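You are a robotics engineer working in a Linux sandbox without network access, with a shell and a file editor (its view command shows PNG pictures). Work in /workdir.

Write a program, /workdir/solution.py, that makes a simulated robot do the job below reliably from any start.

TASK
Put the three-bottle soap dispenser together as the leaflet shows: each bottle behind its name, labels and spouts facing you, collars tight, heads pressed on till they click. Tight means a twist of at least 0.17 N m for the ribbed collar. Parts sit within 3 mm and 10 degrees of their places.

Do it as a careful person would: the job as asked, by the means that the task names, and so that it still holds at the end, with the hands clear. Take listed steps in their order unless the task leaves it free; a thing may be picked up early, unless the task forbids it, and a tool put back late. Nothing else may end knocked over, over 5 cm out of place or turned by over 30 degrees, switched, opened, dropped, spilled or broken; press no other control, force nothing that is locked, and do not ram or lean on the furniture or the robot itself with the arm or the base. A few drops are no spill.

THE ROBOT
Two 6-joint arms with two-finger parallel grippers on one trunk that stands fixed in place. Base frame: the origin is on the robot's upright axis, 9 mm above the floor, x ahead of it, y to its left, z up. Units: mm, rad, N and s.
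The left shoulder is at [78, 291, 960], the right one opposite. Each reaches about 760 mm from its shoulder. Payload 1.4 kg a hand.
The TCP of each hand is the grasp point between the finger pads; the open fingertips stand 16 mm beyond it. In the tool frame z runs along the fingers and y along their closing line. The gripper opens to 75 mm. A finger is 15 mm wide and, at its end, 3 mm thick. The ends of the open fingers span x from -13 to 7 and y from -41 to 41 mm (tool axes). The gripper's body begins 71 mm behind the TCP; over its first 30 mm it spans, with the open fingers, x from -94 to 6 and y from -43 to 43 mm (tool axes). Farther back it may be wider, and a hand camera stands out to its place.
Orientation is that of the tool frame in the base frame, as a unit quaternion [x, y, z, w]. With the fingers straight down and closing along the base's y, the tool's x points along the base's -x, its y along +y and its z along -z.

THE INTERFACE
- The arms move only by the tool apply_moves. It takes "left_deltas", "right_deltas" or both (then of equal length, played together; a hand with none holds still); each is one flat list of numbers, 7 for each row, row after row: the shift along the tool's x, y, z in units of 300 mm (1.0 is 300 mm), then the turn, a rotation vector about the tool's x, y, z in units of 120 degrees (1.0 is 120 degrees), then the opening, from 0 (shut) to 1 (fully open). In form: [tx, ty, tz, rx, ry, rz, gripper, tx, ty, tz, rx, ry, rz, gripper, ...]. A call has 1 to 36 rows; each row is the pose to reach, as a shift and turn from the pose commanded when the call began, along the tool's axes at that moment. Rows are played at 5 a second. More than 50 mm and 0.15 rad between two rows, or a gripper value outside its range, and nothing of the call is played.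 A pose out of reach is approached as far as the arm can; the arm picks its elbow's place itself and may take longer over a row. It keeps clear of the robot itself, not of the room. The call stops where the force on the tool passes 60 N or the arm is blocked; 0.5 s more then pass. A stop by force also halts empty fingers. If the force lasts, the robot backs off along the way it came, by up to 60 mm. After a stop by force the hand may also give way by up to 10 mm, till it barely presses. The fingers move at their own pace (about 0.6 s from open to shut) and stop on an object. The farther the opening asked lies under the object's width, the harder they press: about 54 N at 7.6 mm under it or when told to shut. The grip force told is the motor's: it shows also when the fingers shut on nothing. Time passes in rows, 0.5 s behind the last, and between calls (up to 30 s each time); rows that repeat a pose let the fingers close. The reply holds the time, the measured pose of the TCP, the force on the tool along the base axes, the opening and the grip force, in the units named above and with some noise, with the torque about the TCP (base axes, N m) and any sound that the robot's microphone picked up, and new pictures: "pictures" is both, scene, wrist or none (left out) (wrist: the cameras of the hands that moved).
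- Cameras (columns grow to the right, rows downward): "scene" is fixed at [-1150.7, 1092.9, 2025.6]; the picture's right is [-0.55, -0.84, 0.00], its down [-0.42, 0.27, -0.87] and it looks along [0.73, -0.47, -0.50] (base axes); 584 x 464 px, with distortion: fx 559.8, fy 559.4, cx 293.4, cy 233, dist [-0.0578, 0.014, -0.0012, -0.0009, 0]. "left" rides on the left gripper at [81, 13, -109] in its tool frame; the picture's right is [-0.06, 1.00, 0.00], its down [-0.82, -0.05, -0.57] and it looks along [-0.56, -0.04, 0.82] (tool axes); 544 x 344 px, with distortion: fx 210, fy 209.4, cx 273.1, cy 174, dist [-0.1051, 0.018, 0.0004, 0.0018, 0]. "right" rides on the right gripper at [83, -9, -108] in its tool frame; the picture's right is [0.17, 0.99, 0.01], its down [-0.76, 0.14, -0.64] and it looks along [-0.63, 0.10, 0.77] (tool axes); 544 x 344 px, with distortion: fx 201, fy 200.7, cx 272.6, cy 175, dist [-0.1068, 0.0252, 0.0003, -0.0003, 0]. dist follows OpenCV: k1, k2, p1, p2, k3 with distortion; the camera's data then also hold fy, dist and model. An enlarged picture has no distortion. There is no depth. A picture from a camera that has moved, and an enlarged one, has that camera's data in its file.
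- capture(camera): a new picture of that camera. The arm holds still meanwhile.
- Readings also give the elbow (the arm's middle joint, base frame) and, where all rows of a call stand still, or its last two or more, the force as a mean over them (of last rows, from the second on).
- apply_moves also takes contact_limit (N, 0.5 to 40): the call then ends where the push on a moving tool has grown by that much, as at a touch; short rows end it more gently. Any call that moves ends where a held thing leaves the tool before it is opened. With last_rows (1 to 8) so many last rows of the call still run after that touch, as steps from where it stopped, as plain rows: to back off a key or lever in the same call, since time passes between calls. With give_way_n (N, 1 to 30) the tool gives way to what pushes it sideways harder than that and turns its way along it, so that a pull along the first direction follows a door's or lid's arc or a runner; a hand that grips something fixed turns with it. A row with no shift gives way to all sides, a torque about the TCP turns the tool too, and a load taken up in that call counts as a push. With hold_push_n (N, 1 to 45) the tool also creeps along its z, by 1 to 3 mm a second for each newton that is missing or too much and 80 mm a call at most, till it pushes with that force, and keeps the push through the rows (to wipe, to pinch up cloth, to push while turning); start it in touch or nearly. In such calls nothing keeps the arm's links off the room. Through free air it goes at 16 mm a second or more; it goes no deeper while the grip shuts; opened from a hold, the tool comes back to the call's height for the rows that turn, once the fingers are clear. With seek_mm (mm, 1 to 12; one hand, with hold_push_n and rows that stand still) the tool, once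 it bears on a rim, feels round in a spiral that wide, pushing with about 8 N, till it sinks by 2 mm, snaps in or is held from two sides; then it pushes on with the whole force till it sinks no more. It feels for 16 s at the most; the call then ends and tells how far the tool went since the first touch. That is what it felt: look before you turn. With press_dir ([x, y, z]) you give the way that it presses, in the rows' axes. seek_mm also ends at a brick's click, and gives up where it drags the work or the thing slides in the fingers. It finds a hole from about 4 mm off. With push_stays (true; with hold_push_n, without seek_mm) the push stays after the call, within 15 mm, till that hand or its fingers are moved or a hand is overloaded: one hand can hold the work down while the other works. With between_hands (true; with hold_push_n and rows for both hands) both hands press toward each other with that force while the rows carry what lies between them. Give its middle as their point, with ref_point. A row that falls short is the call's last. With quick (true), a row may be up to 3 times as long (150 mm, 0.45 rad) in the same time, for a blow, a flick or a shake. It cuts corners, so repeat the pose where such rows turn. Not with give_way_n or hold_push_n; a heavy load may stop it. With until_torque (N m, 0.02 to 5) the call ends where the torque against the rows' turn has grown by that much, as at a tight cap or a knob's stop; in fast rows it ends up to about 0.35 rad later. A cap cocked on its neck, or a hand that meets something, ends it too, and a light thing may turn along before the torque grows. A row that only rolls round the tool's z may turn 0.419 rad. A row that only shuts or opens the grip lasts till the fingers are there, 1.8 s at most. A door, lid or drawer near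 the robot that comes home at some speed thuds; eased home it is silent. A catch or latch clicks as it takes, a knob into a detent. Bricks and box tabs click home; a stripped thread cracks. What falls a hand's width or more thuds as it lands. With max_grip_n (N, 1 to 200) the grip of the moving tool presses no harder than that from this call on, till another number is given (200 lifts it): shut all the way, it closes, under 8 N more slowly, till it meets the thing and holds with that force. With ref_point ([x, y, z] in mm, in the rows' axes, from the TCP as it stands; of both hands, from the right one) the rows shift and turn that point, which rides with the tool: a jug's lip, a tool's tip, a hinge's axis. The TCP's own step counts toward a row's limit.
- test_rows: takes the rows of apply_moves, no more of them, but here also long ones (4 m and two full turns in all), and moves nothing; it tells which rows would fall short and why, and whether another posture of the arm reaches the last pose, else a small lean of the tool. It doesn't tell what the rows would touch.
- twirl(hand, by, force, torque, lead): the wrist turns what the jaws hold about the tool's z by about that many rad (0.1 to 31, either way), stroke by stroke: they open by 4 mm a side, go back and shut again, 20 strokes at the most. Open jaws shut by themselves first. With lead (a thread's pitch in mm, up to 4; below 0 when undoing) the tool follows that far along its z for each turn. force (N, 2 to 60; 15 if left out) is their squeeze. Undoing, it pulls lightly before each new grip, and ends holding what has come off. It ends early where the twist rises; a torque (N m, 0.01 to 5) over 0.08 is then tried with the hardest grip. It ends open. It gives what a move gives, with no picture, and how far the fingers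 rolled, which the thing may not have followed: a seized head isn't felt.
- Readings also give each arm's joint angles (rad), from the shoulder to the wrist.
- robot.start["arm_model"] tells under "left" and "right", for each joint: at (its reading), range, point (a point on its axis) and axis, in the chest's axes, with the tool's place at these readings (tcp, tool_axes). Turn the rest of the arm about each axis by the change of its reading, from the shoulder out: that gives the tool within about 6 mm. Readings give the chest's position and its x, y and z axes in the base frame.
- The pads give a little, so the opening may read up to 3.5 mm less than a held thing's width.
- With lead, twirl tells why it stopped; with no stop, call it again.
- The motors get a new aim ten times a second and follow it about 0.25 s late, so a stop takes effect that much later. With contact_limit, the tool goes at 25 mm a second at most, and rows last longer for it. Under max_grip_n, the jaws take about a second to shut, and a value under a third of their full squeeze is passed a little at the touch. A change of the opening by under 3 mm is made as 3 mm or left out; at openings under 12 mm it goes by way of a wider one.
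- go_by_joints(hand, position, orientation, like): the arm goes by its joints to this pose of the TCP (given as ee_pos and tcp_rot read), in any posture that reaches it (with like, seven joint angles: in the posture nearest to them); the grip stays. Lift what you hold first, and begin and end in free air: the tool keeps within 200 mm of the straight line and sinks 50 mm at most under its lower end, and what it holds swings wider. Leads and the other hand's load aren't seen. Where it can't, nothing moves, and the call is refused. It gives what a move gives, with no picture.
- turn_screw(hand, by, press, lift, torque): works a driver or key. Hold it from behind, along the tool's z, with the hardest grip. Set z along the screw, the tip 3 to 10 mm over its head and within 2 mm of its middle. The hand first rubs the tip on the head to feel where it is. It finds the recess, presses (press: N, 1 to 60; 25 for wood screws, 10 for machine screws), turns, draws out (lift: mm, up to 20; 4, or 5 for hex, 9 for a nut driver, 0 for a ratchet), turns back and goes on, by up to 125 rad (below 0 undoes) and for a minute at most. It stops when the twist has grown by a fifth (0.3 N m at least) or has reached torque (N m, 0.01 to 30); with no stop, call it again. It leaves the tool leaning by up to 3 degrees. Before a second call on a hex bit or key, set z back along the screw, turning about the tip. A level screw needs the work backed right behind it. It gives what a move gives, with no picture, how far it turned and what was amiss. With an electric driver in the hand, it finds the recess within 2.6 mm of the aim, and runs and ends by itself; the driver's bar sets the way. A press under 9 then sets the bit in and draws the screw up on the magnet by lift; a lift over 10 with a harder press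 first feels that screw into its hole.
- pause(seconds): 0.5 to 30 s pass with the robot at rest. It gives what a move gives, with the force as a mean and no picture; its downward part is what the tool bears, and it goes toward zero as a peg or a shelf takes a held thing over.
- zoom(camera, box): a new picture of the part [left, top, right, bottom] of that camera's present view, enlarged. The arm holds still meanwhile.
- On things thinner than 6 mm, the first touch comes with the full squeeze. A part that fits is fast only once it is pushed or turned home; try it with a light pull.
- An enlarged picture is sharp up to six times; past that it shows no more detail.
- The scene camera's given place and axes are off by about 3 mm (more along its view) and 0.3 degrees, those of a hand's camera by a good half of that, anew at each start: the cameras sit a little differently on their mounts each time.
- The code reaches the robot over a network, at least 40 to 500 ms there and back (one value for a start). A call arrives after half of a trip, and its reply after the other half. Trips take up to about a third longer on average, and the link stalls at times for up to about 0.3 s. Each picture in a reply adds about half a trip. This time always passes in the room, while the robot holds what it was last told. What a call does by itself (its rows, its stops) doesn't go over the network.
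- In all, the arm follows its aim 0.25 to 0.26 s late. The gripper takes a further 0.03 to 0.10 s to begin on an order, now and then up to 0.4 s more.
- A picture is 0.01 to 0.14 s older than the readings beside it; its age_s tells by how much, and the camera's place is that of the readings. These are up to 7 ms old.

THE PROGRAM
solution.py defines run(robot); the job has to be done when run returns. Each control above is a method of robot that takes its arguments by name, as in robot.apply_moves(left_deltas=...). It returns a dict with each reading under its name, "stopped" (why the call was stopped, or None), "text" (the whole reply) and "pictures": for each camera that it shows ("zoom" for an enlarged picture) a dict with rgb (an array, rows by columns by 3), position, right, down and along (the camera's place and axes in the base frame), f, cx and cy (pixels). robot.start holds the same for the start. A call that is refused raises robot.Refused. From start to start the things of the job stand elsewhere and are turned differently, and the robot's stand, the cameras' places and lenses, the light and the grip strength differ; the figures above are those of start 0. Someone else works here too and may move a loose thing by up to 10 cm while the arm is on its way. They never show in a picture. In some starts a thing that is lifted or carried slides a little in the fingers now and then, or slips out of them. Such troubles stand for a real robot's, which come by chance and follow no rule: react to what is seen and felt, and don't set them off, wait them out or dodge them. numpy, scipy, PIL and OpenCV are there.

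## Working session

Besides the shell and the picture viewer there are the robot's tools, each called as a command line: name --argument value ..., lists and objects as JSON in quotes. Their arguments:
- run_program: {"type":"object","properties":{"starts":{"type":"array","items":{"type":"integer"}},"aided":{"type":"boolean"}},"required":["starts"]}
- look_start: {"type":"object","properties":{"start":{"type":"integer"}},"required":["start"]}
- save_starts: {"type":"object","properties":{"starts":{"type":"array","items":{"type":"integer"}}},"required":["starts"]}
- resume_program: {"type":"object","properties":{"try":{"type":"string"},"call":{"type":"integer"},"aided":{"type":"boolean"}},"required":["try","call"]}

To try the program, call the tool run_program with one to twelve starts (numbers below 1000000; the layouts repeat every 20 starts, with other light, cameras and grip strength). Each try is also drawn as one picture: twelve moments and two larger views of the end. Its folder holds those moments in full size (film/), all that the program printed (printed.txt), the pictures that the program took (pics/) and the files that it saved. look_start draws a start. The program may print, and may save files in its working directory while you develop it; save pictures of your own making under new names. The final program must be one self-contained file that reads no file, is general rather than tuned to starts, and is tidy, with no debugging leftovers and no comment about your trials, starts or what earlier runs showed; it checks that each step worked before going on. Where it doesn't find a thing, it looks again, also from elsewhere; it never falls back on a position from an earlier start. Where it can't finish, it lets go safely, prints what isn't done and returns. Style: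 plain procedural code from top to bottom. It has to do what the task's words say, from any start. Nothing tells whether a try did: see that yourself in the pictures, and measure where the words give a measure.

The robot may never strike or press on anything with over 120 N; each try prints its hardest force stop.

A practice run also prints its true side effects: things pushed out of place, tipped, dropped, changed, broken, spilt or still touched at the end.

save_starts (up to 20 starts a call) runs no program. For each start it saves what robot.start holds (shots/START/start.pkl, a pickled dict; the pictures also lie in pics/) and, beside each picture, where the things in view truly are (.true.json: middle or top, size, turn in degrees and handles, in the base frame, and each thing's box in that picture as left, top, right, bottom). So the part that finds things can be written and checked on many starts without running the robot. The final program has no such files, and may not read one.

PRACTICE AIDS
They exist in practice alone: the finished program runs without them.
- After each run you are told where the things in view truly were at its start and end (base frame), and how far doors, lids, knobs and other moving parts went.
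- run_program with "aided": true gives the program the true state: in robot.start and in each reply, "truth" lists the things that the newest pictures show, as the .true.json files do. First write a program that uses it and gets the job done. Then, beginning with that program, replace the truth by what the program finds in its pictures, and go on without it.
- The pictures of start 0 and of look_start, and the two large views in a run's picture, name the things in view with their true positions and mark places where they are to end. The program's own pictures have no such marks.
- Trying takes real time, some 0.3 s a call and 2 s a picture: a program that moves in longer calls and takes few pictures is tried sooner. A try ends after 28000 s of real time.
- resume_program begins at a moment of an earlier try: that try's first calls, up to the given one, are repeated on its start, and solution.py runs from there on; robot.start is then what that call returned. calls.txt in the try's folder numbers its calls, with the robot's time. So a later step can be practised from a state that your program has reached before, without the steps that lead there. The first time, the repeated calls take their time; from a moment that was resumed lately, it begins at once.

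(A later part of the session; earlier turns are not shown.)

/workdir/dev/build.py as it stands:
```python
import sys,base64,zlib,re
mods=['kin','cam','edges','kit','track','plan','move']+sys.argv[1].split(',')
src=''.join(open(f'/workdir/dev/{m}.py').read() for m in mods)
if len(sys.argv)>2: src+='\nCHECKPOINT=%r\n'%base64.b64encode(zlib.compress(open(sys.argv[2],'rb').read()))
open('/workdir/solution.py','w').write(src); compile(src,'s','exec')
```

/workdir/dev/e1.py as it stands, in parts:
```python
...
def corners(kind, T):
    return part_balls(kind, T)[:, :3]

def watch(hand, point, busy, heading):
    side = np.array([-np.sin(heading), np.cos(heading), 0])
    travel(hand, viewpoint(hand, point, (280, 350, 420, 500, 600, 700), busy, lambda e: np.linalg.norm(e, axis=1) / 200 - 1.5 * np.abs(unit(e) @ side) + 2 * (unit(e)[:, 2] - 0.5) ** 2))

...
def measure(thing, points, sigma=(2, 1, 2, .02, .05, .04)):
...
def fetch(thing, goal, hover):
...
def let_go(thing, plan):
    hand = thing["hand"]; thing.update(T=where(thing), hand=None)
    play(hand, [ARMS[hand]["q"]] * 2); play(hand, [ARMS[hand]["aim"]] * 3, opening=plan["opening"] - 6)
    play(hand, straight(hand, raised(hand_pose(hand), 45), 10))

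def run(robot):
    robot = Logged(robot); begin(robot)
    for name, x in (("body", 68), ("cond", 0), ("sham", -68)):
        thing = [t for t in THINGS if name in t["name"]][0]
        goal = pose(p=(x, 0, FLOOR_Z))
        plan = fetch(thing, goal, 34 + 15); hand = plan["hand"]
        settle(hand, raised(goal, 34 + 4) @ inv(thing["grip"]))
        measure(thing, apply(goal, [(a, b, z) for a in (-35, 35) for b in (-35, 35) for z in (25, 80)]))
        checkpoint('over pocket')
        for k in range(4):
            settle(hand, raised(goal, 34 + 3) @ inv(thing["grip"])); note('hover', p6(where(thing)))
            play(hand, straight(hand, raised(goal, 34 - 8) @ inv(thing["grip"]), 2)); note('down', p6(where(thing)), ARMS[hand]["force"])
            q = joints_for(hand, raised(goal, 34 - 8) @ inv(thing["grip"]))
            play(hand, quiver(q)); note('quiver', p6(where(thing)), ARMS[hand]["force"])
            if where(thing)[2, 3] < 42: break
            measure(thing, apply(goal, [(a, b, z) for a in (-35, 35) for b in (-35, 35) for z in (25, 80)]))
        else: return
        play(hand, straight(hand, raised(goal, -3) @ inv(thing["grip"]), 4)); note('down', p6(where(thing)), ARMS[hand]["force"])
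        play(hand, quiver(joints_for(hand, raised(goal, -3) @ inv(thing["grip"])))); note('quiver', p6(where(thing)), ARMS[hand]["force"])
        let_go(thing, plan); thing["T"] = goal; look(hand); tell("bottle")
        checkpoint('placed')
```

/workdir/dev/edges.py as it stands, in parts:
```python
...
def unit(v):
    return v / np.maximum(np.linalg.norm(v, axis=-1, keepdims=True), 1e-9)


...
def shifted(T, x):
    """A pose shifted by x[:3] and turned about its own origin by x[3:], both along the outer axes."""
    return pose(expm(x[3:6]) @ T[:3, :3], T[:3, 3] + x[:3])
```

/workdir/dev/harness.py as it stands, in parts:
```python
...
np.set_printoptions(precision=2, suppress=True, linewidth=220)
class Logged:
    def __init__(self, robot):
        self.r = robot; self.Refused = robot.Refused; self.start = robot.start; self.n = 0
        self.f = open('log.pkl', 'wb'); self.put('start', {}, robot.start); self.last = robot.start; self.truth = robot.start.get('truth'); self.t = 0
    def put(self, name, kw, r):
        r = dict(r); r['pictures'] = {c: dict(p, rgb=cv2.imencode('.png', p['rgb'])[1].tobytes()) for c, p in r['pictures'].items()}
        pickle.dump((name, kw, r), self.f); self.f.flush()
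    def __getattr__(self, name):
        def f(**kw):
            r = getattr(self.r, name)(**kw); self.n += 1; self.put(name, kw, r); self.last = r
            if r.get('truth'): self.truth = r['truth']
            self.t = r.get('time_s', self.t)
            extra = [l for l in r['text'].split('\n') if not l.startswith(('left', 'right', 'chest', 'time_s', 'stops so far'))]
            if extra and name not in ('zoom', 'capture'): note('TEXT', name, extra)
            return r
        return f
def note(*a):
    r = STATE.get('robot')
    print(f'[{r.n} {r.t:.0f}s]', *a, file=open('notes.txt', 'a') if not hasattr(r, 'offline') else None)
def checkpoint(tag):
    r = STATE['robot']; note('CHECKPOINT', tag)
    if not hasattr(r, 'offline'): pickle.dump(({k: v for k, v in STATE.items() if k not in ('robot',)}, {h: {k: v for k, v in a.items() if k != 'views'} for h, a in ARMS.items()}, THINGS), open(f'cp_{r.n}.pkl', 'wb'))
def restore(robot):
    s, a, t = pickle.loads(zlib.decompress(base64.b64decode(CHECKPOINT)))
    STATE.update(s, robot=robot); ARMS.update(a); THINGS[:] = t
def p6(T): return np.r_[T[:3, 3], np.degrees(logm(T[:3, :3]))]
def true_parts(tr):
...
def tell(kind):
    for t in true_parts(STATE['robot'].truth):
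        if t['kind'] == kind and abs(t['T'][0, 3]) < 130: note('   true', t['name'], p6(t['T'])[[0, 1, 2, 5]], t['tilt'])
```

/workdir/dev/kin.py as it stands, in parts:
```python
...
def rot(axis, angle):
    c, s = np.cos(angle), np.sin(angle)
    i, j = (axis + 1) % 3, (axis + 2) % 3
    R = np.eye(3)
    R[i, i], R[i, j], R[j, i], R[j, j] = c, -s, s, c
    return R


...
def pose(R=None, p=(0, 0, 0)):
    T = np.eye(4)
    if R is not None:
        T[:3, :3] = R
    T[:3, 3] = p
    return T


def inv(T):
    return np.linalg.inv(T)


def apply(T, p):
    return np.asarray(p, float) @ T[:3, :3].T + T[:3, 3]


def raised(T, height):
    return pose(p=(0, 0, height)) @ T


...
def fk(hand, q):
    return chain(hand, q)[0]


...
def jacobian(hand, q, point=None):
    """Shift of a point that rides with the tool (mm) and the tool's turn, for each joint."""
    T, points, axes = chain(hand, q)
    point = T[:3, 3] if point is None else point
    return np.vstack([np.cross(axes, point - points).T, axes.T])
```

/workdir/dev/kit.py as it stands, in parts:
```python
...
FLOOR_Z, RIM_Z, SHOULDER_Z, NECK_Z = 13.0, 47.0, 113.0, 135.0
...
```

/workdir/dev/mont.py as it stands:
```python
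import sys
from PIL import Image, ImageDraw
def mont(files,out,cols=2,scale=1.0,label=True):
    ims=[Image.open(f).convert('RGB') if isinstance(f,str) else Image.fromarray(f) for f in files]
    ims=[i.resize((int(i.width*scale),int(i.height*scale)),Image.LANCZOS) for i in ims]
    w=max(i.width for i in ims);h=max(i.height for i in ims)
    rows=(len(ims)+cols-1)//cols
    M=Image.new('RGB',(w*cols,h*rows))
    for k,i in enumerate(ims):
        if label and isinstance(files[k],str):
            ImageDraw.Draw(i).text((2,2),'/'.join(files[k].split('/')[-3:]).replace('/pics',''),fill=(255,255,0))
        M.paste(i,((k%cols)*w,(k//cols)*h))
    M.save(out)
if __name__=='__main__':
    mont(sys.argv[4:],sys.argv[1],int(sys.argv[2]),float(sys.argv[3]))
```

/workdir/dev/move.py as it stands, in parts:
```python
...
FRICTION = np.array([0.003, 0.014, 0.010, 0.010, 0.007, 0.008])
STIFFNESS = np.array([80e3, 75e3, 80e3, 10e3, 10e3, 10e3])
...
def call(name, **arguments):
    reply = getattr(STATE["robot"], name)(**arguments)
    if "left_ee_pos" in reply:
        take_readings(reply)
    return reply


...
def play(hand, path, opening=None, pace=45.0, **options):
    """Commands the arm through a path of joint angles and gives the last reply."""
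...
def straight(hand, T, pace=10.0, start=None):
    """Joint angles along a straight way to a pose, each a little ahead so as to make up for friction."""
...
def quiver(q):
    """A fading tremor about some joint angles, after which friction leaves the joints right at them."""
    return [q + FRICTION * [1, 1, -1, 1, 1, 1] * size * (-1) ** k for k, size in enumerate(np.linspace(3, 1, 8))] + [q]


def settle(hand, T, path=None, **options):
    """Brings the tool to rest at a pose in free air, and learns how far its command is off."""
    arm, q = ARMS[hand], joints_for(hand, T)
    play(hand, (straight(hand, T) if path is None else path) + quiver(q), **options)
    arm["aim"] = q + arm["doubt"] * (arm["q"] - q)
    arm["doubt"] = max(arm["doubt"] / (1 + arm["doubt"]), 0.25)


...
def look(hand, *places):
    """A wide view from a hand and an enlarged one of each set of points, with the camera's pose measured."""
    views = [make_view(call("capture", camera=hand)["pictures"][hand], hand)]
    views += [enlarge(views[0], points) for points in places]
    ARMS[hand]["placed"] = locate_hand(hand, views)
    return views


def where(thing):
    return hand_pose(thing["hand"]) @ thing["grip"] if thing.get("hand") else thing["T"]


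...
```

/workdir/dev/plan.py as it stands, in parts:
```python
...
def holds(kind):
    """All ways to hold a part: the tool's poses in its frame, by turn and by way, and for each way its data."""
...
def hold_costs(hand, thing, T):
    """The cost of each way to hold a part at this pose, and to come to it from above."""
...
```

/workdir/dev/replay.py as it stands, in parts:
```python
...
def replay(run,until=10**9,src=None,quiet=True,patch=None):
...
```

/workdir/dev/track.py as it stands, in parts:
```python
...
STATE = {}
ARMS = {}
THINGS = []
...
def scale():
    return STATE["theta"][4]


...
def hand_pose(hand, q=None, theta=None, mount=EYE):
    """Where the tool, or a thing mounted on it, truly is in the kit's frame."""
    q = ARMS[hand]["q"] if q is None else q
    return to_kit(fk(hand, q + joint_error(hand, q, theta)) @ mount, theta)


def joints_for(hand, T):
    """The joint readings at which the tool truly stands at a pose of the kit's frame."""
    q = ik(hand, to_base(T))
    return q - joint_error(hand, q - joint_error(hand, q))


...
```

```bash
cd /workdir; sed -i "s/not hasattr(r, 'offline')/not r.offline/g; s/^class Logged:/class Logged:\n    offline = False/" dev/harness.py; for s in 0 8 17; do grep -hE "PLAN|hover|down|both|was|closed|TEXT" runs/009_start$s/printed.txt | head -24 | cut -c1-150; echo; done; rm -f tmp/a.png; python3 dev/replay.py 009_start0 68-85
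```

```text
[8 17s] PLAN square body soap bottle left 1.9770879063693776 0.3999999999999998 True [68.  0. 13.  0.  0.  0.]
[16 40s] closed 22.411583220769977 53.7 [-1.33  0.03  0.44  0.1  -0.13  0.62]
[23 52s]    both [62.74 -3.2  58.04 -0.84  0.55  2.66] [[75, 89], [166, 201], [51, 63], [150, 224]]
[23 52s]    was [60.79 -1.76 57.93 -0.59  0.95  0.39] True True
[28 58s]    both [66.88 -1.97 47.31 -0.29  0.4  -0.32] [[75, 89], [120, 142], [51, 63], [103, 117]]
[28 58s]    was [67.46 -2.44 48.   -0.36  0.19 -0.18] True True
[29 64s] hover [67.52 -0.44 50.07 -0.01  0.07  0.04]
[30 66s] down [69.01 -0.45 40.82 -0.1  -0.05 -0.03] [-0.1 -1.   2.6]
[32 72s] down [68.92 -0.23 20.19  0.39 -0.4   0.17] [ 1.1 -0.4  2.8]
[37 79s] PLAN square conditioner bottle left 0.9209752235604198 0.2999999999999998 True [ 0.  0. 13.  0.  0.  0.]
[45 100s] closed 23.122554176005767 53.8 [ 0.25 -0.18  0.84 -1.66 -0.19 -5.17]
[51 110s]    both [-4.83  1.28 60.95  0.27  0.16 -0.76] [[73, 87], [161, 201], [28, 63], [93, 230]]
[51 110s]    was [-5.37  1.16 60.6   0.09  0.31 -0.03] True True
[56 116s]    both [-3.21 -1.39 48.61 -0.74  1.04 -1.15] [[80, 89], [154, 165], [25, 62], [56, 104]]
[56 116s]    was [-2.14 -1.16 50.01 -0.25  0.07  0.23] True True
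[57 122s] hover [-0.59 -1.01 47.88 -0.36  0.16 -0.15]
[58 124s] down [-0.06  0.24 40.56 -0.09  0.04  0.12] [ 3.3 -0.8  2. ]
[60 130s] down [ 0.59  0.02 11.88 -0.04  0.03  0.02] [0.  0.2 3.4]
[65 137s] PLAN square shampoo bottle left 0.3824896932782523 0.2999999999999998 True [-68.   0.  13.   0.   0.   0.]
[74 160s] closed 21.41536072116006 53.8 [-0.61  0.48  0.31 -0.14 -0.11 -0.  ]
[80 169s]    both [-71.51  -1.44  60.64  -0.21   0.34   0.07] [[79, 87], [172, 205], [36, 67], [129, 217]]
[80 169s]    was [-71.68  -0.28  60.26  -0.13   0.38   0.35] True True
[85 176s]    both [-68.28  -0.47  48.16  -0.88   0.13   1.53] [[75, 84], [153, 162], [35, 64], [63, 74]]
[85 176s]    was [-68.69  -0.8   49.94  -0.1    0.01   0.09] True True

[8 15s] PLAN square body soap bottle left 1.6336207803249332 0.5999999999999996 True [68.  0. 13.  0.  0.  0.]
[17 38s] closed 22.15113314294359 59.4 [ 0.64 -0.42  0.98  0.02  0.09  0.16]
[23 46s]    both [66.84 -3.29 60.11 -0.45  0.52 -0.34] [[78, 104], [171, 190], [31, 86], [156, 276]]
[23 46s]    was [67.45 -1.87 59.57 -0.44  0.56 -0.29] True True
[28 51s]    both [69.05 -0.94 51.11 -0.34 -0.25 -0.18] [[81, 106], [120, 145], [41, 86], [132, 155]]
[28 51s]    was [69.1  -1.38 51.56 -0.15 -0.11 -0.13] True True
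[29 56s] hover [67.3  -1.04 48.95 -0.09  0.13 -0.11]
[30 58s] down [67.82 -0.27 42.16 -0.1   0.07 -0.04] [ 0.8 -0.1  3.3]
[32 62s] down [68.18 -0.53 16.01 -0.08  0.11 -0.42] [-0.8  0.2  3.9]
[37 69s] PLAN square conditioner bottle left 3.260760128072764 0.3999999999999998 False [   0. -115.    0.    0.    0.  -70.]
[46 90s] closed 22.587547307303442 58.9 [ 0.86 -0.55  0.44  0.19  0.16 -0.17]
[52 99s]    both [  -0.25 -117.35   18.44   -0.38   -0.01  -71.  ] [[92, 100], [181, 216], [51, 77], [178, 269]]
[52 99s]    was [  -1.08 -115.81   17.78   -0.25    0.24  -70.33] True True
[57 109s] PLAN square conditioner bottle left 1.1208690734775681 0.4999999999999998 True [ 0.  0. 13.  0.  0.  0.]
[65 127s] closed 22.194056512942563 58.7 [-0.87  0.19 -0.74  0.58 -0.14  0.94]
[71 135s]    both [ 1.46  0.73 60.77 -0.56 -0.21  0.11] [[78, 98], [154, 190], [38, 75], [128, 238]]
[71 135s]    was [ 1.37  0.92 60.65  0.08 -0.16 -0.18] True True
[76 140s]    both [ 0.22  0.55 49.85  0.03 -0.1   0.01] [[87, 100], [131, 133], [35, 73], [83, 88]]
[76 140s]    was [ 0.27  0.15 50.88 -0.08 -0.06 -0.17] True True
[77 144s] hover [-0.63 -2.04 48.63 -0.37 -0.05  0.01]
[78 146s] down [ 0.68 -0.13 40.38  0.   -0.03 -0.06] [ 5.  -2.7  2.6]
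[80 151s] down [-0.55  0.35 12.66  0.11  0.16  0.12] [ 3.1 -1.7  3.4]
[85 157s] PLAN square shampoo bottle left 2.5550583719327724 0.4999999999999998 True [-68.   0.  13.   0.   0.   0.]
[93 176s] closed 22.60649623753831 58.8 [0.71 0.22 0.21 0.17 0.07 0.31]

[8 19s] PLAN square body soap bottle left 1.5607044570948472 -1.1102230246251565e-16 True [68.  0. 13.  0.  0.  0.]
[17 41s] closed 22.842984150556635 52.0 [-0.52 -0.35 -0.82 -0.01 -0.14 -0.09]
[24 55s]    both [64.97  3.63 63.75  0.87  0.4   1.28] [[60, 88], [158, 253], [64, 86], [158, 261]]
[24 55s]    was [66.65  2.28 62.1   0.44  0.12  0.04] True True
[29 60s]    both [66.78 -0.3  48.86  0.53  0.6   2.86] [[65, 90], [184, 221], [57, 76], [116, 154]]
[29 60s]    was [67.49 -1.07 50.21  0.03  0.07  0.41] True True
[30 64s] hover [65.58 -1.13 48.67 -0.24  0.29 -0.03]
[31 66s] down [66.33 -1.98 45.34 -0.25  0.34  0.09] [2.4 0.6 5.8]
[36 69s]    both [65.92 -2.15 45.93  0.13  0.18  0.35] [[64, 90], [195, 224], [49, 69], [101, 127]]
[36 69s]    was [65.71 -1.89 46.38  0.11  0.12  0.08] True True
[37 73s] hover [67.   -1.17 49.59 -0.11  0.12  0.03]
[38 75s] down [66.65 -0.86 45.38 -0.13  0.13  0.09] [ 2.5 -0.3  5.7]
[43 78s]    both [66.73  0.3  46.23  0.53 -0.07 -0.99] [[57, 90], [196, 225], [50, 75], [137, 157]]
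[43 78s]    was [67.04 -0.47 45.92  0.15 -0.12 -0.13] True True
[44 82s] hover [68.69  1.03 50.38 -0.01 -0.14 -0.02]
[45 84s] down [67.19  1.56 38.13  0.38  0.1  -0.05] [0.7 0.6 0.4]
[47 89s] down [67.55  1.53 13.15  0.36 -0.18  0.48] [-0.4 -0.6  2.6]
[52 96s] PLAN square conditioner bottle left 1.2003077728073717 -1.1102230246251565e-16 True [ 0.  0. 13.  0.  0.  0.]
[60 114s] closed 23.064603416016798 51.7 [ 0.17  0.68  1.05 -0.09  0.05  1.37]
[66 122s]    both [-3.33  3.67 61.48  0.58  1.14  1.01] [[78, 90], [226, 263], [60, 73], [136, 241]]
[66 122s]    was [-3.19  3.65 61.58  0.65  0.71  0.43] True True
[71 127s]    both [-0.08 -0.71 49.42 -0.18  0.15  0.13] [[78, 90], [219, 239], [59, 72], [81, 95]]
[71 127s]    was [ 0.26 -0.74 50.66  0.01 -0.01 -0.09] True True
[72 132s] hover [ 0.11 -1.67 49.68 -0.15  0.04  0.01]
```

View /workdir/tmp/a.png

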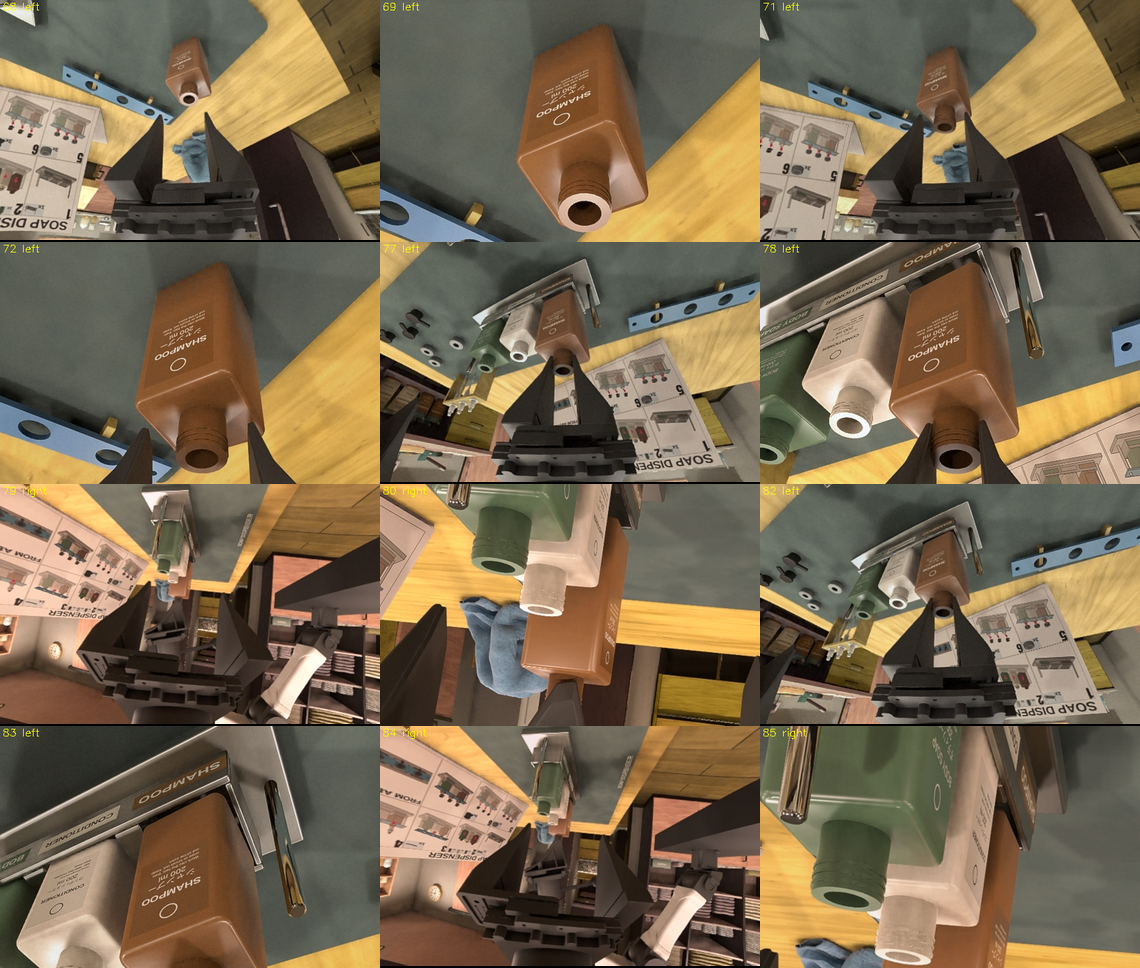

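```bash
cd /workdir; ls -l --time-style=full-iso runs/009_start*/{log.pkl,solution.py,printed.txt,film.png} runs/009_start0/pics | awk '{print $5,$7,$9}' | head -24; ls runs/009_start0
```

```text
1457847 00:00:00.000000000 runs/009_start0/film.png
14067248 22:33:24.200463639 runs/009_start0/log.pkl
6042 22:33:24.684463660 runs/009_start0/printed.txt
50139 22:27:35.171773331 runs/009_start0/solution.py
1420761 00:00:00.000000000 runs/009_start17/film.png
15853518 22:33:39.852464299 runs/009_start17/log.pkl
7226 22:33:40.140464312 runs/009_start17/printed.txt
50139 22:27:32.769111342 runs/009_start17/solution.py
1463430 00:00:00.000000000 runs/009_start8/film.png
16478241 22:33:24.684463660 runs/009_start8/log.pkl
7076 22:33:24.896463669 runs/009_start8/printed.txt
50139 22:27:32.154969123 runs/009_start8/solution.py
  
  
  
274 00:00:00.000000000 000_left.json
285668 00:00:00.000000000 000_left.png
276 00:00:00.000000000 000_right.json
264893 00:00:00.000000000 000_right.png
279 00:00:00.000000000 000_scene.json
444835 00:00:00.000000000 000_scene.png
198 00:00:00.000000000 001_zoom.json
252308 00:00:00.000000000 001_zoom.png
198 00:00:00.000000000 002_zoom.json
calls.txt
film
film.png
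log.pkl
pics
printed.txt
solution.py
```

```bash
cd /workdir; python3 - <<'E'
s=open('dev/e1.py').read()
s=s[:s.index('def run(robot):')]
s=s.replace("+ 2 * (unit(e)[:, 2] - 0.5) ** 2","+ 2 * (unit(e)[:, 2] - 0.5) ** 2 + 8 * np.maximum(unit(e)[:, 1] + 0.5, 0)")
open('dev/e0.py','w').write(s)
E
cat > dev/e2.py <<'E'

def wiggle(thing, T, radius, turn, count=18, phase=0):
    hand = thing["hand"]; k = np.arange(count)
    Ts = [shifted(T, np.array([radius * np.cos(a), radius * np.sin(a), 0, 0, 0, turn * np.sin(1.6 * a)])) @ inv(thing["grip"]) for a in phase + k * 0.7]
    qs = joints_for(hand, np.array(Ts)) + FRICTION * [1, 1, -1, 1, 1, 1] * 2.5 * (-1.0) ** k[:, None]
    return list(qs) + quiver(joints_for(hand, T @ inv(thing["grip"])))[2:]

def run(robot):
    robot = Logged(robot); restore(robot)
    thing = [t for t in THINGS if t["kind"] == "plate"][0]
    goal = pose(p=(0, 0, SHOULDER_Z))
    plan = fetch(thing, goal, 22 + 12); hand = plan["hand"]; goal = plan["to"]
    checkpoint('over necks')
    for k in range(4):
        settle(hand, raised(goal, 22 + 3) @ inv(thing["grip"])); note('hover', p6(where(thing)))
        play(hand, straight(hand, raised(goal, 12) @ inv(thing["grip"]), 2)); note('down', p6(where(thing)), ARMS[hand]["force"])
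        for i in range(3):
            play(hand, wiggle(thing, raised(goal, 10), 1.0 + i, 0.01 * (1 + i), 12, i * 2)); note('wiggle', p6(where(thing)), ARMS[hand]["force"])
            if where(thing)[2, 3] < 126: break
        measure(thing, corners("plate", where(thing)))
        if where(thing)[2, 3] < 126: break
    play(hand, straight(hand, raised(goal, -2) @ inv(thing["grip"]), 3)); note('down', p6(where(thing)), ARMS[hand]["force"])
    play(hand, quiver(joints_for(hand, raised(goal, -2) @ inv(thing["grip"])))); note('quiver', p6(where(thing)), ARMS[hand]["force"])
    let_go(thing, plan); thing["T"] = goal; look(hand); tell("plate")
    checkpoint('placed')
    thing = min([t for t in THINGS if t["kind"] == "stem"], key=lambda t: t["T"][0, 3])
    goal = pose(p=(-68, 0, 30))
    plan = fetch(thing, goal, 105 + 15); hand = plan["hand"]; goal = plan["to"]
    settle(hand, raised(goal, 105 + 5) @ inv(thing["grip"])); note('hover', p6(where(thing)))
    measure(thing, corners("stem", where(thing)))
    settle(hand, raised(goal, 105 + 5) @ inv(thing["grip"])); note('hover', p6(where(thing)))
    for z in (90, 42, 20, -3):
        play(hand, straight(hand, raised(goal, z) @ inv(thing["grip"]), 5)); note('down', p6(where(thing)), ARMS[hand]["force"])
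        play(hand, quiver(joints_for(hand, raised(goal, z) @ inv(thing["grip"])))); note('quiver', p6(where(thing)), ARMS[hand]["force"])
    let_go(thing, plan); thing["T"] = goal; look(hand); tell("stem")
    checkpoint('placed')
E
cat > tmp/a.py <<'E'
import sys; sys.path.insert(0,'/workdir/dev')
from replay import *
import time
for r in sys.argv[1:]:
    t=time.time(); g=replay(r); n=g['STATE']['robot'].n; print(n,time.time()-t)
    pickle.dump(({k:v for k,v in g['STATE'].items() if k!='robot'},g['ARMS'],g['THINGS']),open(f'/workdir/runs/{r}/cp_{n}.pkl','wb'))
E
python3 tmp/a.py 009_start0 & python3 tmp/a.py 009_start8; wait; python3 dev/build.py harness,e0,e2 runs/009_start0/cp_94.pkl
```

```text
94 19.97797918319702
114 24.795584678649902
```

resume_program --try "009_start0" --call 94 --aided true

```text
start 0: the program ran to its end; ended at 436 s after 108 calls; force stops 0; side effects: the hand isn't clear of dp pump0; picture: runs/010_start0/film.png
truly, at the start (base frame, mm): square shampoo bottle middle [453.0, 461.0, 795.0], turned -34.0 degrees; pump stem middle [568.0, -120.0, 807.0], turned 73.0 degrees; square conditioner bottle middle [403.0, 322.0, 795.0], turned 21.0 degrees; pump stem middle [566.0, -165.0, 807.0], turned -64.0 degrees; square body soap bottle middle [450.0, 394.0, 795.0], turned 165.0 degrees; pump stem middle [563.0, -209.0, 807.0], turned -93.0 degrees; neck plate middle [605.0, 389.0, 752.0], turned 84.0 degrees; ribbed collar middle [462.0, -94.0, 746.0], turned 135.0 degrees; pump head middle [378.0, -98.0, 748.0], turned 104.0 degrees; ribbed collar middle [436.0, -191.0, 746.0], turned 60.0 degrees; pump head middle [377.0, -155.0, 748.0], turned -132.0 degrees; ribbed collar middle [471.0, -224.0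, 746.0], turned 38.0 degrees; pump head middle [355.0, -223.0, 748.0], turned -155.0 degrees; dispenser holder middle [479.0, 121.0, 799.0], turned -93.0 degrees; dispenser kit board middle [479.0, 121.0, 786.0], turned -93.0 degrees
truly, at the end (base frame, mm): square shampoo bottle middle [483.0, 184.0, 809.0], turned -94.0 degrees; pump stem middle [484.0, 185.0, 832.0], turned 96.0 degrees; square conditioner bottle middle [480.0, 121.0, 809.0], turned -93.0 degrees; pump stem middle [566.0, -165.0, 807.0], turned -64.0 degrees; square body soap bottle middle [476.0, 57.0, 809.0], turned -93.0 degrees; pump stem middle [563.0, -209.0, 807.0], turned -93.0 degrees; neck plate middle [479.0, 121.0, 848.0], turned 87.0 degrees; ribbed collar middle [462.0, -94.0, 746.0], turned 135.0 degrees; pump head middle [378.0, -98.0, 748.0], turned 104.0 degrees; ribbed collar middle [436.0, -191.0, 746.0], turned 60.0 degrees; pump head middle [377.0, -155.0, 748.0], turned -132.0 degrees; ribbed collar middle [471.0, -224.0, 746.0], turned 38.0 degrees; pump head middle [355.0, -223.0, 748.0], turned -155.0 degrees; dispenser holder middle [480.0, 121.0, 799.0], turned -93.0 degrees; dispenser kit board middle [479.0, 121.0, 786.0], turned -93.0 degrees; dispenser leaflet middle [824.0, 160.0, 864.0], turned -78.0 degrees
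truly, parts that move: blue welcome box left inner wall turns from 90 (shut) to 0 (open) degrees: -0 at the start, -0 to -0 on the way, -0 at the end
```

```bash
cd /workdir; d=$(ls -d runs/010*); echo $d; cut -c1-170 $d/notes.txt
```

```text
runs/010_start0
[0 0s] PLAN neck plate left 4.1062773904098915 0.4999999999999998 False [-34.   0. 135.   0.   0. 180.]
[4 207s] refine True [ 0.14 -0.11  0.01 -0.01 -0.02  0.23] [[318, 325], [433, 436]]
[4 207s] miss [ -1.41  -1.61 -48.67  -0.38   0.07   0.19]
[7 213s] refine True [-0.06 -0.05  0.02 -0.01 -0.02  0.13] [[339, 345], [401, 406]]
[7 213s] miss [-0.52 -0.54 -0.75 -0.14  0.13  0.01]
[8 216s] closed 40.604006672361535 53.6 [ 0.46  1.07  1.21 -0.19 -0.15  0.02]
[14 224s]    own [-36.18  -2.79 152.97   0.71   0.69 179.87] [[329, 341], [392, 402]]
[14 224s]    far [ -36.7    -1.68  151.99   -1.19   -0.35 -179.9 ] [[113, 170], [394, 485]]
[14 224s]    both [ -35.61   -2.46  152.71   -1.     -0.69 -179.95] [[330, 343], [382, 399], [112, 170], [391, 485]]
[14 224s]    was [-37.15  -1.96 152.59   0.85   0.53 179.97] True True
[14 224s]    true neck plate [-36.38  -1.91 153.43 180.  ] 1
[19 236s] PLAN neck plate left 2.1189675882735766 0.19999999999999984 True [  0.   0. 113.   0.   0. 180.]
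[23 247s] refine True [-0.18 -0.38  0.02  0.    0.02 -0.26] [[212, 235], [265, 314]]
[23 247s] miss [ -0.08  -1.24 -47.47  -0.57   0.23  -0.44]
[26 252s] refine True [ 0.19 -0.08  0.03  0.    0.01 -0.02] [[249, 274], [246, 337]]
[26 252s] miss [-0.44  0.4  -0.03  0.08  0.03  0.07]
[27 256s] closed 39.11132972921425 54.2 [ 0.57 -0.33  0.53  0.11  0.11 -0.07]
[33 262s]    own [  -2.56    1.64  148.96   -0.31    0.14 -179.75] [[201, 209], [251, 260]]
[33 262s]    far [  -2.23    1.79  147.78   -0.64    0.39 -179.72] [[135, 191], [408, 488]]
[33 262s]    both [  -1.88    1.36  147.98   -0.56    0.33 -179.83] [[174, 208], [199, 260], [135, 191], [403, 488]]
[33 262s]    was [  -2.25    1.29  146.83   -0.29    0.04 -179.85] True True
[33 262s]    true neck plate [ -2.25   2.03 148.08 180.  ] 0
[33 262s] CHECKPOINT over necks
[34 268s] hover [  -0.87   -0.63  136.98   -0.38   -0.23 -179.94]
[35 270s] down [   2.62    0.82  132.69    1.53    0.17 -179.9 ] [ 3.5 -0.9  5.4]
[36 275s] wiggle [   2.97    2.86  133.14    1.52    1.43 -179.83] [-3.1  1.1  0.9]
[37 280s] wiggle [   2.6     3.51  133.42    1.53    1.44 -179.88] [-1.   0.5  2.6]
[38 285s] wiggle [   3.37    2.16  133.39    1.41    1.44 -179.95] [ 2.7 -1.1  2.5]
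[42 285s]    own [   2.74    2.82  135.29    3.04    1.33 -179.93] [[194, 209], [252, 266]]
[42 285s]    far [   3.19    2.77  134.11    2.74    1.29 -179.91] [[130, 191], [397, 485]]
[42 285s]    both [  3.4    2.53 134.25  -2.81  -1.25 179.95] [[178, 210], [185, 271], [130, 191], [395, 485]]
[42 285s]    was [   3.29    2.46  133.91    1.64    1.44 -179.95] True True
[42 285s]    true neck plate [  3.04   3.38 134.18 180.  ] 2
[43 291s] hover [  0.04  -0.48 136.82   0.24   0.11 179.9 ]
[44 293s] down [  0.1    0.49 134.66   0.16  -0.13 180.  ] [ 5.3 -1.4  6.6]
[45 298s] wiggle [  -0.83    1.92  135.06   -0.5     1.64 -179.68] [ 2.  -1.   4.6]
[46 303s] wiggle [  -0.95    2.17  135.07   -0.39    1.57 -179.78] [ 4.7 -1.5  5.4]
[47 307s] wiggle [   0.63    3.    135.73    0.26    2.09 -179.82] [ 2.5 -1.1  3.9]
[51 307s]    own [  -0.77    3.07  137.33    0.08    2.05 -179.8 ] [[188, 209], [243, 260]]
[51 307s]    far [  -0.31    3.4   136.05   -0.32    2.25 -179.68] [[138, 191], [402, 485]]
[51 307s]    both [   0.28    2.81  136.36   -0.14    2.15 -179.9 ] [[175, 208], [216, 260], [141, 191], [404, 488]]
[51 307s]    was [  -0.03    3.09  136.35    0.14    2.14 -179.79] True True
[51 307s]    true neck plate [ -0.22   4.28 136.33 180.  ] 1
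[52 314s] hover [   0.37    0.88  138.01   -0.09    0.19 -179.9 ]
[53 316s] down [  -0.4     1.51  135.52   -0.08    0.67 -179.91] [ 6.  -3.1  7.8]
[54 321s] wiggle [  -0.05    2.27  136.13   -0.22    1.8  -179.77] [-2.   0.1  3.5]
[55 326s] wiggle [   0.16    3.43  136.79    0.14    2.21 -179.78] [ 3.9 -1.8  4.9]
[56 330s] wiggle [   0.85    4.03  136.55   -0.05    2.41 -179.97] [-0.8  0.9  3.1]
[60 330s]    own [ -0.12   4.5  137.6   -0.    -2.16 179.95] [[187, 210], [247, 263]]
[60 330s]    far [   0.58    4.62  136.09   -0.32    2.52 -179.96] [[135, 191], [404, 485]]
[60 330s]    both [  1.04   4.17 136.33   0.19  -2.45 179.83] [[175, 208], [213, 266], [136, 191], [402, 485]]
[60 330s]    was [  0.86   4.13 136.68   0.03  -2.44 179.89] True True
[60 330s]    true neck plate [  0.79   5.41 136.34 180.  ] 1
[61 337s] hover [  0.33   0.39 137.66   0.07  -0.07 179.96]
[62 339s] down [  2.79   1.62 133.06  -1.25  -0.67 179.97] [4.8 0.  6.3]
[63 344s] wiggle [  2.47   2.55 133.71  -1.14  -1.43 179.96] [ 4.3 -0.4  4.2]
[64 348s] wiggle [   2.05    1.37  132.92    1.55    0.98 -179.84] [1.  1.7 2.4]
[65 353s] wiggle [  0.41   1.79 131.33   0.33  -1.36 179.87] [-3.3  0.1  0.9]
[69 353s]    own [ -0.16   1.78 132.92  -1.25  -1.17 179.89] [[191, 209], [249, 268]]
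[69 353s]    far [   0.72    1.76  131.66    0.96    1.25 -179.92] [[126, 191], [394, 485]]
[69 353s]    both [  1.05   1.49 131.81  -1.11  -1.21 179.86] [[172, 208], [216, 276], [125, 191], [390, 485]]
[69 353s]    was [  0.88   1.59 131.31   0.31  -1.32 179.86] True True
[69 353s]    true neck plate [  0.96   2.2  132.06 180.  ] 1
[70 359s] down [  0.77   1.41 128.76   0.05  -1.59 179.89] [ 1.5 -0.9  8. ]
[71 362s] quiver [  0.25   1.27 125.3    1.11  -2.02 179.7 ] [ 2.  -1.   5.6]
[75 367s]    true neck plate [  0.     0.   114.92 180.  ] 0
[75 367s] CHECKPOINT placed
[75 367s] PLAN pump stem right 2.0459584568002613 1.0999999999999996 True [ -68.    0.   30.   -0.   -0. -170.]
[79 378s] refine True [ 1.1  -1.41  0.    0.01 -0.01 -0.  ] [[58, 87], [131, 163]]
[79 378s] miss [  0.65   1.32 -46.97  -0.39  -0.16  -0.09]
[82 383s] refine True [ 0.16 -0.36  0.    0.   -0.   -0.  ] [[70, 97], [119, 150]]
[82 383s] miss [ 0.19  1.88  0.51  0.1   0.11 -0.16]
[84 390s] closed 12.330817536546956 54.0 [ 0.15 -0.96 -0.17 -0.02  0.09 -0.06]
[90 399s]    own [ -64.63   -1.1   146.45    1.29   -0.73 -170.27] [[76, 95], [124, 160]]
[90 399s]    far [ -66.17    1.76  145.75    1.     -0.08 -170.21] [[49, 99], [180, 227]]
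[90 399s]    both [ -67.28    0.89  146.49    0.72   -0.25 -170.22] [[72, 95], [123, 163], [42, 97], [128, 225]]
[90 399s]    was [ -65.45    0.99  146.55    0.83    0.05 -170.24] True True
[90 399s]    true pump stem [ -66.65    1.87  146.7  -171.  ] 1
[91 405s] hover [ -65.77   -0.55  137.27    0.65   -0.46 -169.97]
[95 405s]    own [ -64.36   -1.75  136.78    1.08   -0.67 -169.93] [[67, 94], [124, 157]]
[95 405s]    far [ -64.47   -0.21  136.12    1.46   -0.03 -169.93] [[40, 106], [174, 230]]
[95 405s]    both [ -65.38   -0.96  136.19    0.86   -0.44 -169.92] [[62, 96], [101, 163], [42, 112], [190, 249]]
[95 405s]    was [ -65.75   -0.76  136.67    0.66   -0.48 -169.94] True True
[95 405s]    true pump stem [ -65.46   -0.21  137.04 -170.  ] 1
[96 411s] hover [ -67.29   -0.62  137.89    0.36   -0.2  -170.01]
[97 413s] down [ -68.12    0.13  122.72   -0.16    0.04 -170.06] [0.2 0.7 2.3]
[98 416s] quiver [ -67.81    0.12  119.23    0.16    0.01 -169.92] [1.  0.9 1. ]
[99 418s] down [ -69.02   -0.58   74.51   -0.38   -0.02 -170.02] [-0.2 -1.1  1.2]
[100 421s] quiver [ -68.64    0.22   70.66    0.04    0.01 -169.95] [-1.3 -2.  -1.2]
[101 423s] down [ -68.46    0.32   52.32   -0.2     0.27 -169.99] [0.5 0.8 0.7]
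[102 426s] quiver [ -68.58    0.24   50.28   -0.18    0.05 -169.86] [-1.1 -0.5 -1.1]
[103 428s] down [ -69.6     0.25   31.9    -0.44    0.42 -169.89] [-2.6 -3.1  3.3]
[104 430s] quiver [ -71.35    2.26   32.51   -0.96    0.88 -169.91] [-1.8 -0.5  0.7]
[108 436s]    true pump stem [ -68.78    1.76   32.   -171.  ] 0
[108 436s] CHECKPOINT placed
```

```bash
cd /workdir; tail -3 runs/010_start0/calls.txt; echo; cat >> dev/move.py <<'E'


def bearing(hand, q, point, force):
    """How much farther to command the joints so that a point that rides with the tool pushes with this force."""
    point = apply(fk(hand, q), apply(inv(hand_pose(hand, q)), point) * scale())
    return jacobian(hand, q, point)[:3].T @ rot(2, STATE["theta"][3]) @ force / STIFFNESS
E
cat > dev/e3.py <<'E'

def wiggle(thing, T, radius, turn, force, count=12, phase=0):
    hand = thing["hand"]; k = np.arange(count)
    Ts = [shifted(T, np.array([radius * np.cos(a), radius * np.sin(a), 0, 0, 0, turn * np.sin(1.6 * a)])) @ inv(thing["grip"]) for a in phase + k * 0.7]
    q = joints_for(hand, T @ inv(thing["grip"]))
    qs = joints_for(hand, np.array(Ts)) + FRICTION * [1, 1, -1, 1, 1, 1] * 2.5 * (-1.0) ** k[:, None]
    return list(np.array(list(qs) + quiver(q)[2:]) + bearing(hand, q, T[:3, 3], np.array([0, 0, -force])))

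def report(hand, kinds):
    r = STATE["robot"]; last = r.last
    note('ft', last.get(hand + '_ft_force'), last.get(hand + '_ft_torque'), last.get(hand + '_gripper_width'), last.get(hand + '_finger_force'), 'dq', (ARMS[hand]["aim"] - ARMS[hand]["q"]) * 1000)
    call("capture", camera=hand)
    for k in kinds: tell(k)
    note('   ', [(t['centre'], t['yaw']) for t in r.truth if t['name'] in ('dispenser holder', 'square shampoo bottle')])

def run(robot):
    robot = Logged(robot); restore(robot)
    thing = min([t for t in THINGS if t["kind"] == "collar"], key=lambda t: t["T"][0, 3])
    goal = pose(p=(-68, 0, 124))
    plan = fetch(thing, goal, 44 + 10); hand = plan["hand"]; goal = plan["to"]; arm = ARMS[hand]
    checkpoint('over stem')
    settle(hand, raised(goal, 44 + 3) @ inv(thing["grip"])); note('hover', p6(where(thing)))
    for z in (30, 20, 10, 0):
        play(hand, straight(hand, raised(goal, z) @ inv(thing["grip"]), 3)); note('down', z, p6(where(thing)), arm["force"])
        play(hand, wiggle(thing, raised(goal, where(thing)[2, 3] - goal[2, 3]), 1.5, 0, 2.5)); note('wiggle', p6(where(thing)), arm["force"])
    measure(thing, corners("collar", where(thing)))
    checkpoint('on neck')
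    tools, ways = holds("collar"); w = int(np.argmin([abs(way["lean"] - plan["lean"]) for way in ways]))
    seat = pose(p=(-68, 0, where(thing)[2, 3]))
    costs = hold_costs(hand, thing, seat); note(costs[:, w])
    ok = np.flatnonzero(costs[:, w] < 3); ok = np.where(ok > 27, ok - 36, ok)
    lo, hi = np.radians(10 * ok.min()), np.radians(10 * ok.max())
    T = hand_pose(hand); a = np.arctan2(-T[0, 1], T[1, 1]); note('range', np.degrees([lo, a, hi]))
    def arc(a, b, force):
        qs = joints_for(hand, np.array([seat @ pose(rot(2, x)) @ ways[w]["tool"] for x in np.linspace(a, b, int(abs(b - a) / 0.11) + 2)]))
        return [q + FRICTION * np.tanh(d / 0.002) + bearing(hand, q, seat[:3, 3], np.array([0, 0, -force])) for q, d in zip(qs[1:], np.diff(qs, axis=0))], qs[-1]
    thing.update(T=where(thing), hand=None)
    for k, grip in enumerate([8] * 9 + [12, 16, 22]):
        play(hand, [arm["aim"]] * 3, opening=0, max_grip_n=grip)
        path, end = arc(a, lo, 2.5); play(hand, path); note('STROKE', k, grip, np.degrees(a - lo), p6(hand_pose(hand) @ inv(ways[w]["tool"]))); report(hand, ["collar"])
        seat[2, 3] = [t for t in true_parts(robot.truth) if t["kind"] == "collar" and t["T"][0, 3] < 100][0]["T"][2, 3] - 1
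        play(hand, [end] * 2); play(hand, [end] * 2, opening=46)
        path, end = arc(lo, hi, 0); a = hi
        play(hand, path + quiver(end)[2:]); note('back', p6(hand_pose(hand) @ inv(ways[w]["tool"])))
    checkpoint('twisted')
E
python3 dev/build.py harness,e0,e3 runs/010_start0/cp_108.pkl
```

```text
200 433.6 s apply_moves
201 435.5 s apply_moves
202 435.9 s capture
```

resume_program --try "010_start0" --call 202 --aided true

```text
start 0: the program ran to its end; ended at 753 s after 100 calls; force stops 0; side effects: the hand isn't clear of dp plate; picture: runs/011_start0/film.png
truly, at the start (base frame, mm): square shampoo bottle middle [453.0, 461.0, 795.0], turned -34.0 degrees; pump stem middle [568.0, -120.0, 807.0], turned 73.0 degrees; square conditioner bottle middle [403.0, 322.0, 795.0], turned 21.0 degrees; pump stem middle [566.0, -165.0, 807.0], turned -64.0 degrees; square body soap bottle middle [450.0, 394.0, 795.0], turned 165.0 degrees; pump stem middle [563.0, -209.0, 807.0], turned -93.0 degrees; neck plate middle [605.0, 389.0, 752.0], turned 84.0 degrees; ribbed collar middle [462.0, -94.0, 746.0], turned 135.0 degrees; pump head middle [378.0, -98.0, 748.0], turned 104.0 degrees; ribbed collar middle [436.0, -191.0, 746.0], turned 60.0 degrees; pump head middle [377.0, -155.0, 748.0], turned -132.0 degrees; ribbed collar middle [471.0, -224.0, 746.0], turned 38.0 degrees; pump head middle [355.0, -223.0, 748.0], turned -155.0 degrees; dispenser holder middle [479.0, 121.0, 799.0], turned -93.0 degrees; dispenser kit board middle [479.0, 121.0, 786.0], turned -93.0 degrees
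truly, at the end (base frame, mm): square shampoo bottle middle [483.0, 184.0, 809.0], turned -95.0 degrees; pump stem middle [483.0, 184.0, 832.0], turned 138.0 degrees; square conditioner bottle middle [479.0, 120.0, 809.0], turned -94.0 degrees; pump stem middle [566.0, -165.0, 807.0], turned -64.0 degrees; square body soap bottle middle [475.0, 57.0, 809.0], turned -93.0 degrees; pump stem middle [563.0, -210.0, 807.0], turned -93.0 degrees; neck plate middle [479.0, 120.0, 848.0], turned 86.0 degrees; ribbed collar middle [483.0, 184.0, 863.0], turned -11.0 degrees; pump head middle [378.0, -98.0, 748.0], turned 104.0 degrees; ribbed collar middle [436.0, -191.0, 746.0], turned 60.0 degrees; pump head middle [377.0, -155.0, 748.0], turned -132.0 degrees; ribbed collar middle [471.0, -224.0, 746.0], turned 38.0 degrees; pump head middle [355.0, -223.0, 748.0], turned -155.0 degrees; dispenser holder middle [479.0, 121.0, 799.0], turned -93.0 degrees; dispenser kit board middle [479.0, 121.0, 786.0], turned -93.0 degrees; dispenser leaflet middle [824.0, 160.0, 864.0], turned -78.0 degrees
truly, parts that move: blue welcome box left inner wall turns from 90 (shut) to 0 (open) degrees: -0 at the start, -0 to -0 on the way, -0 at the end
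```

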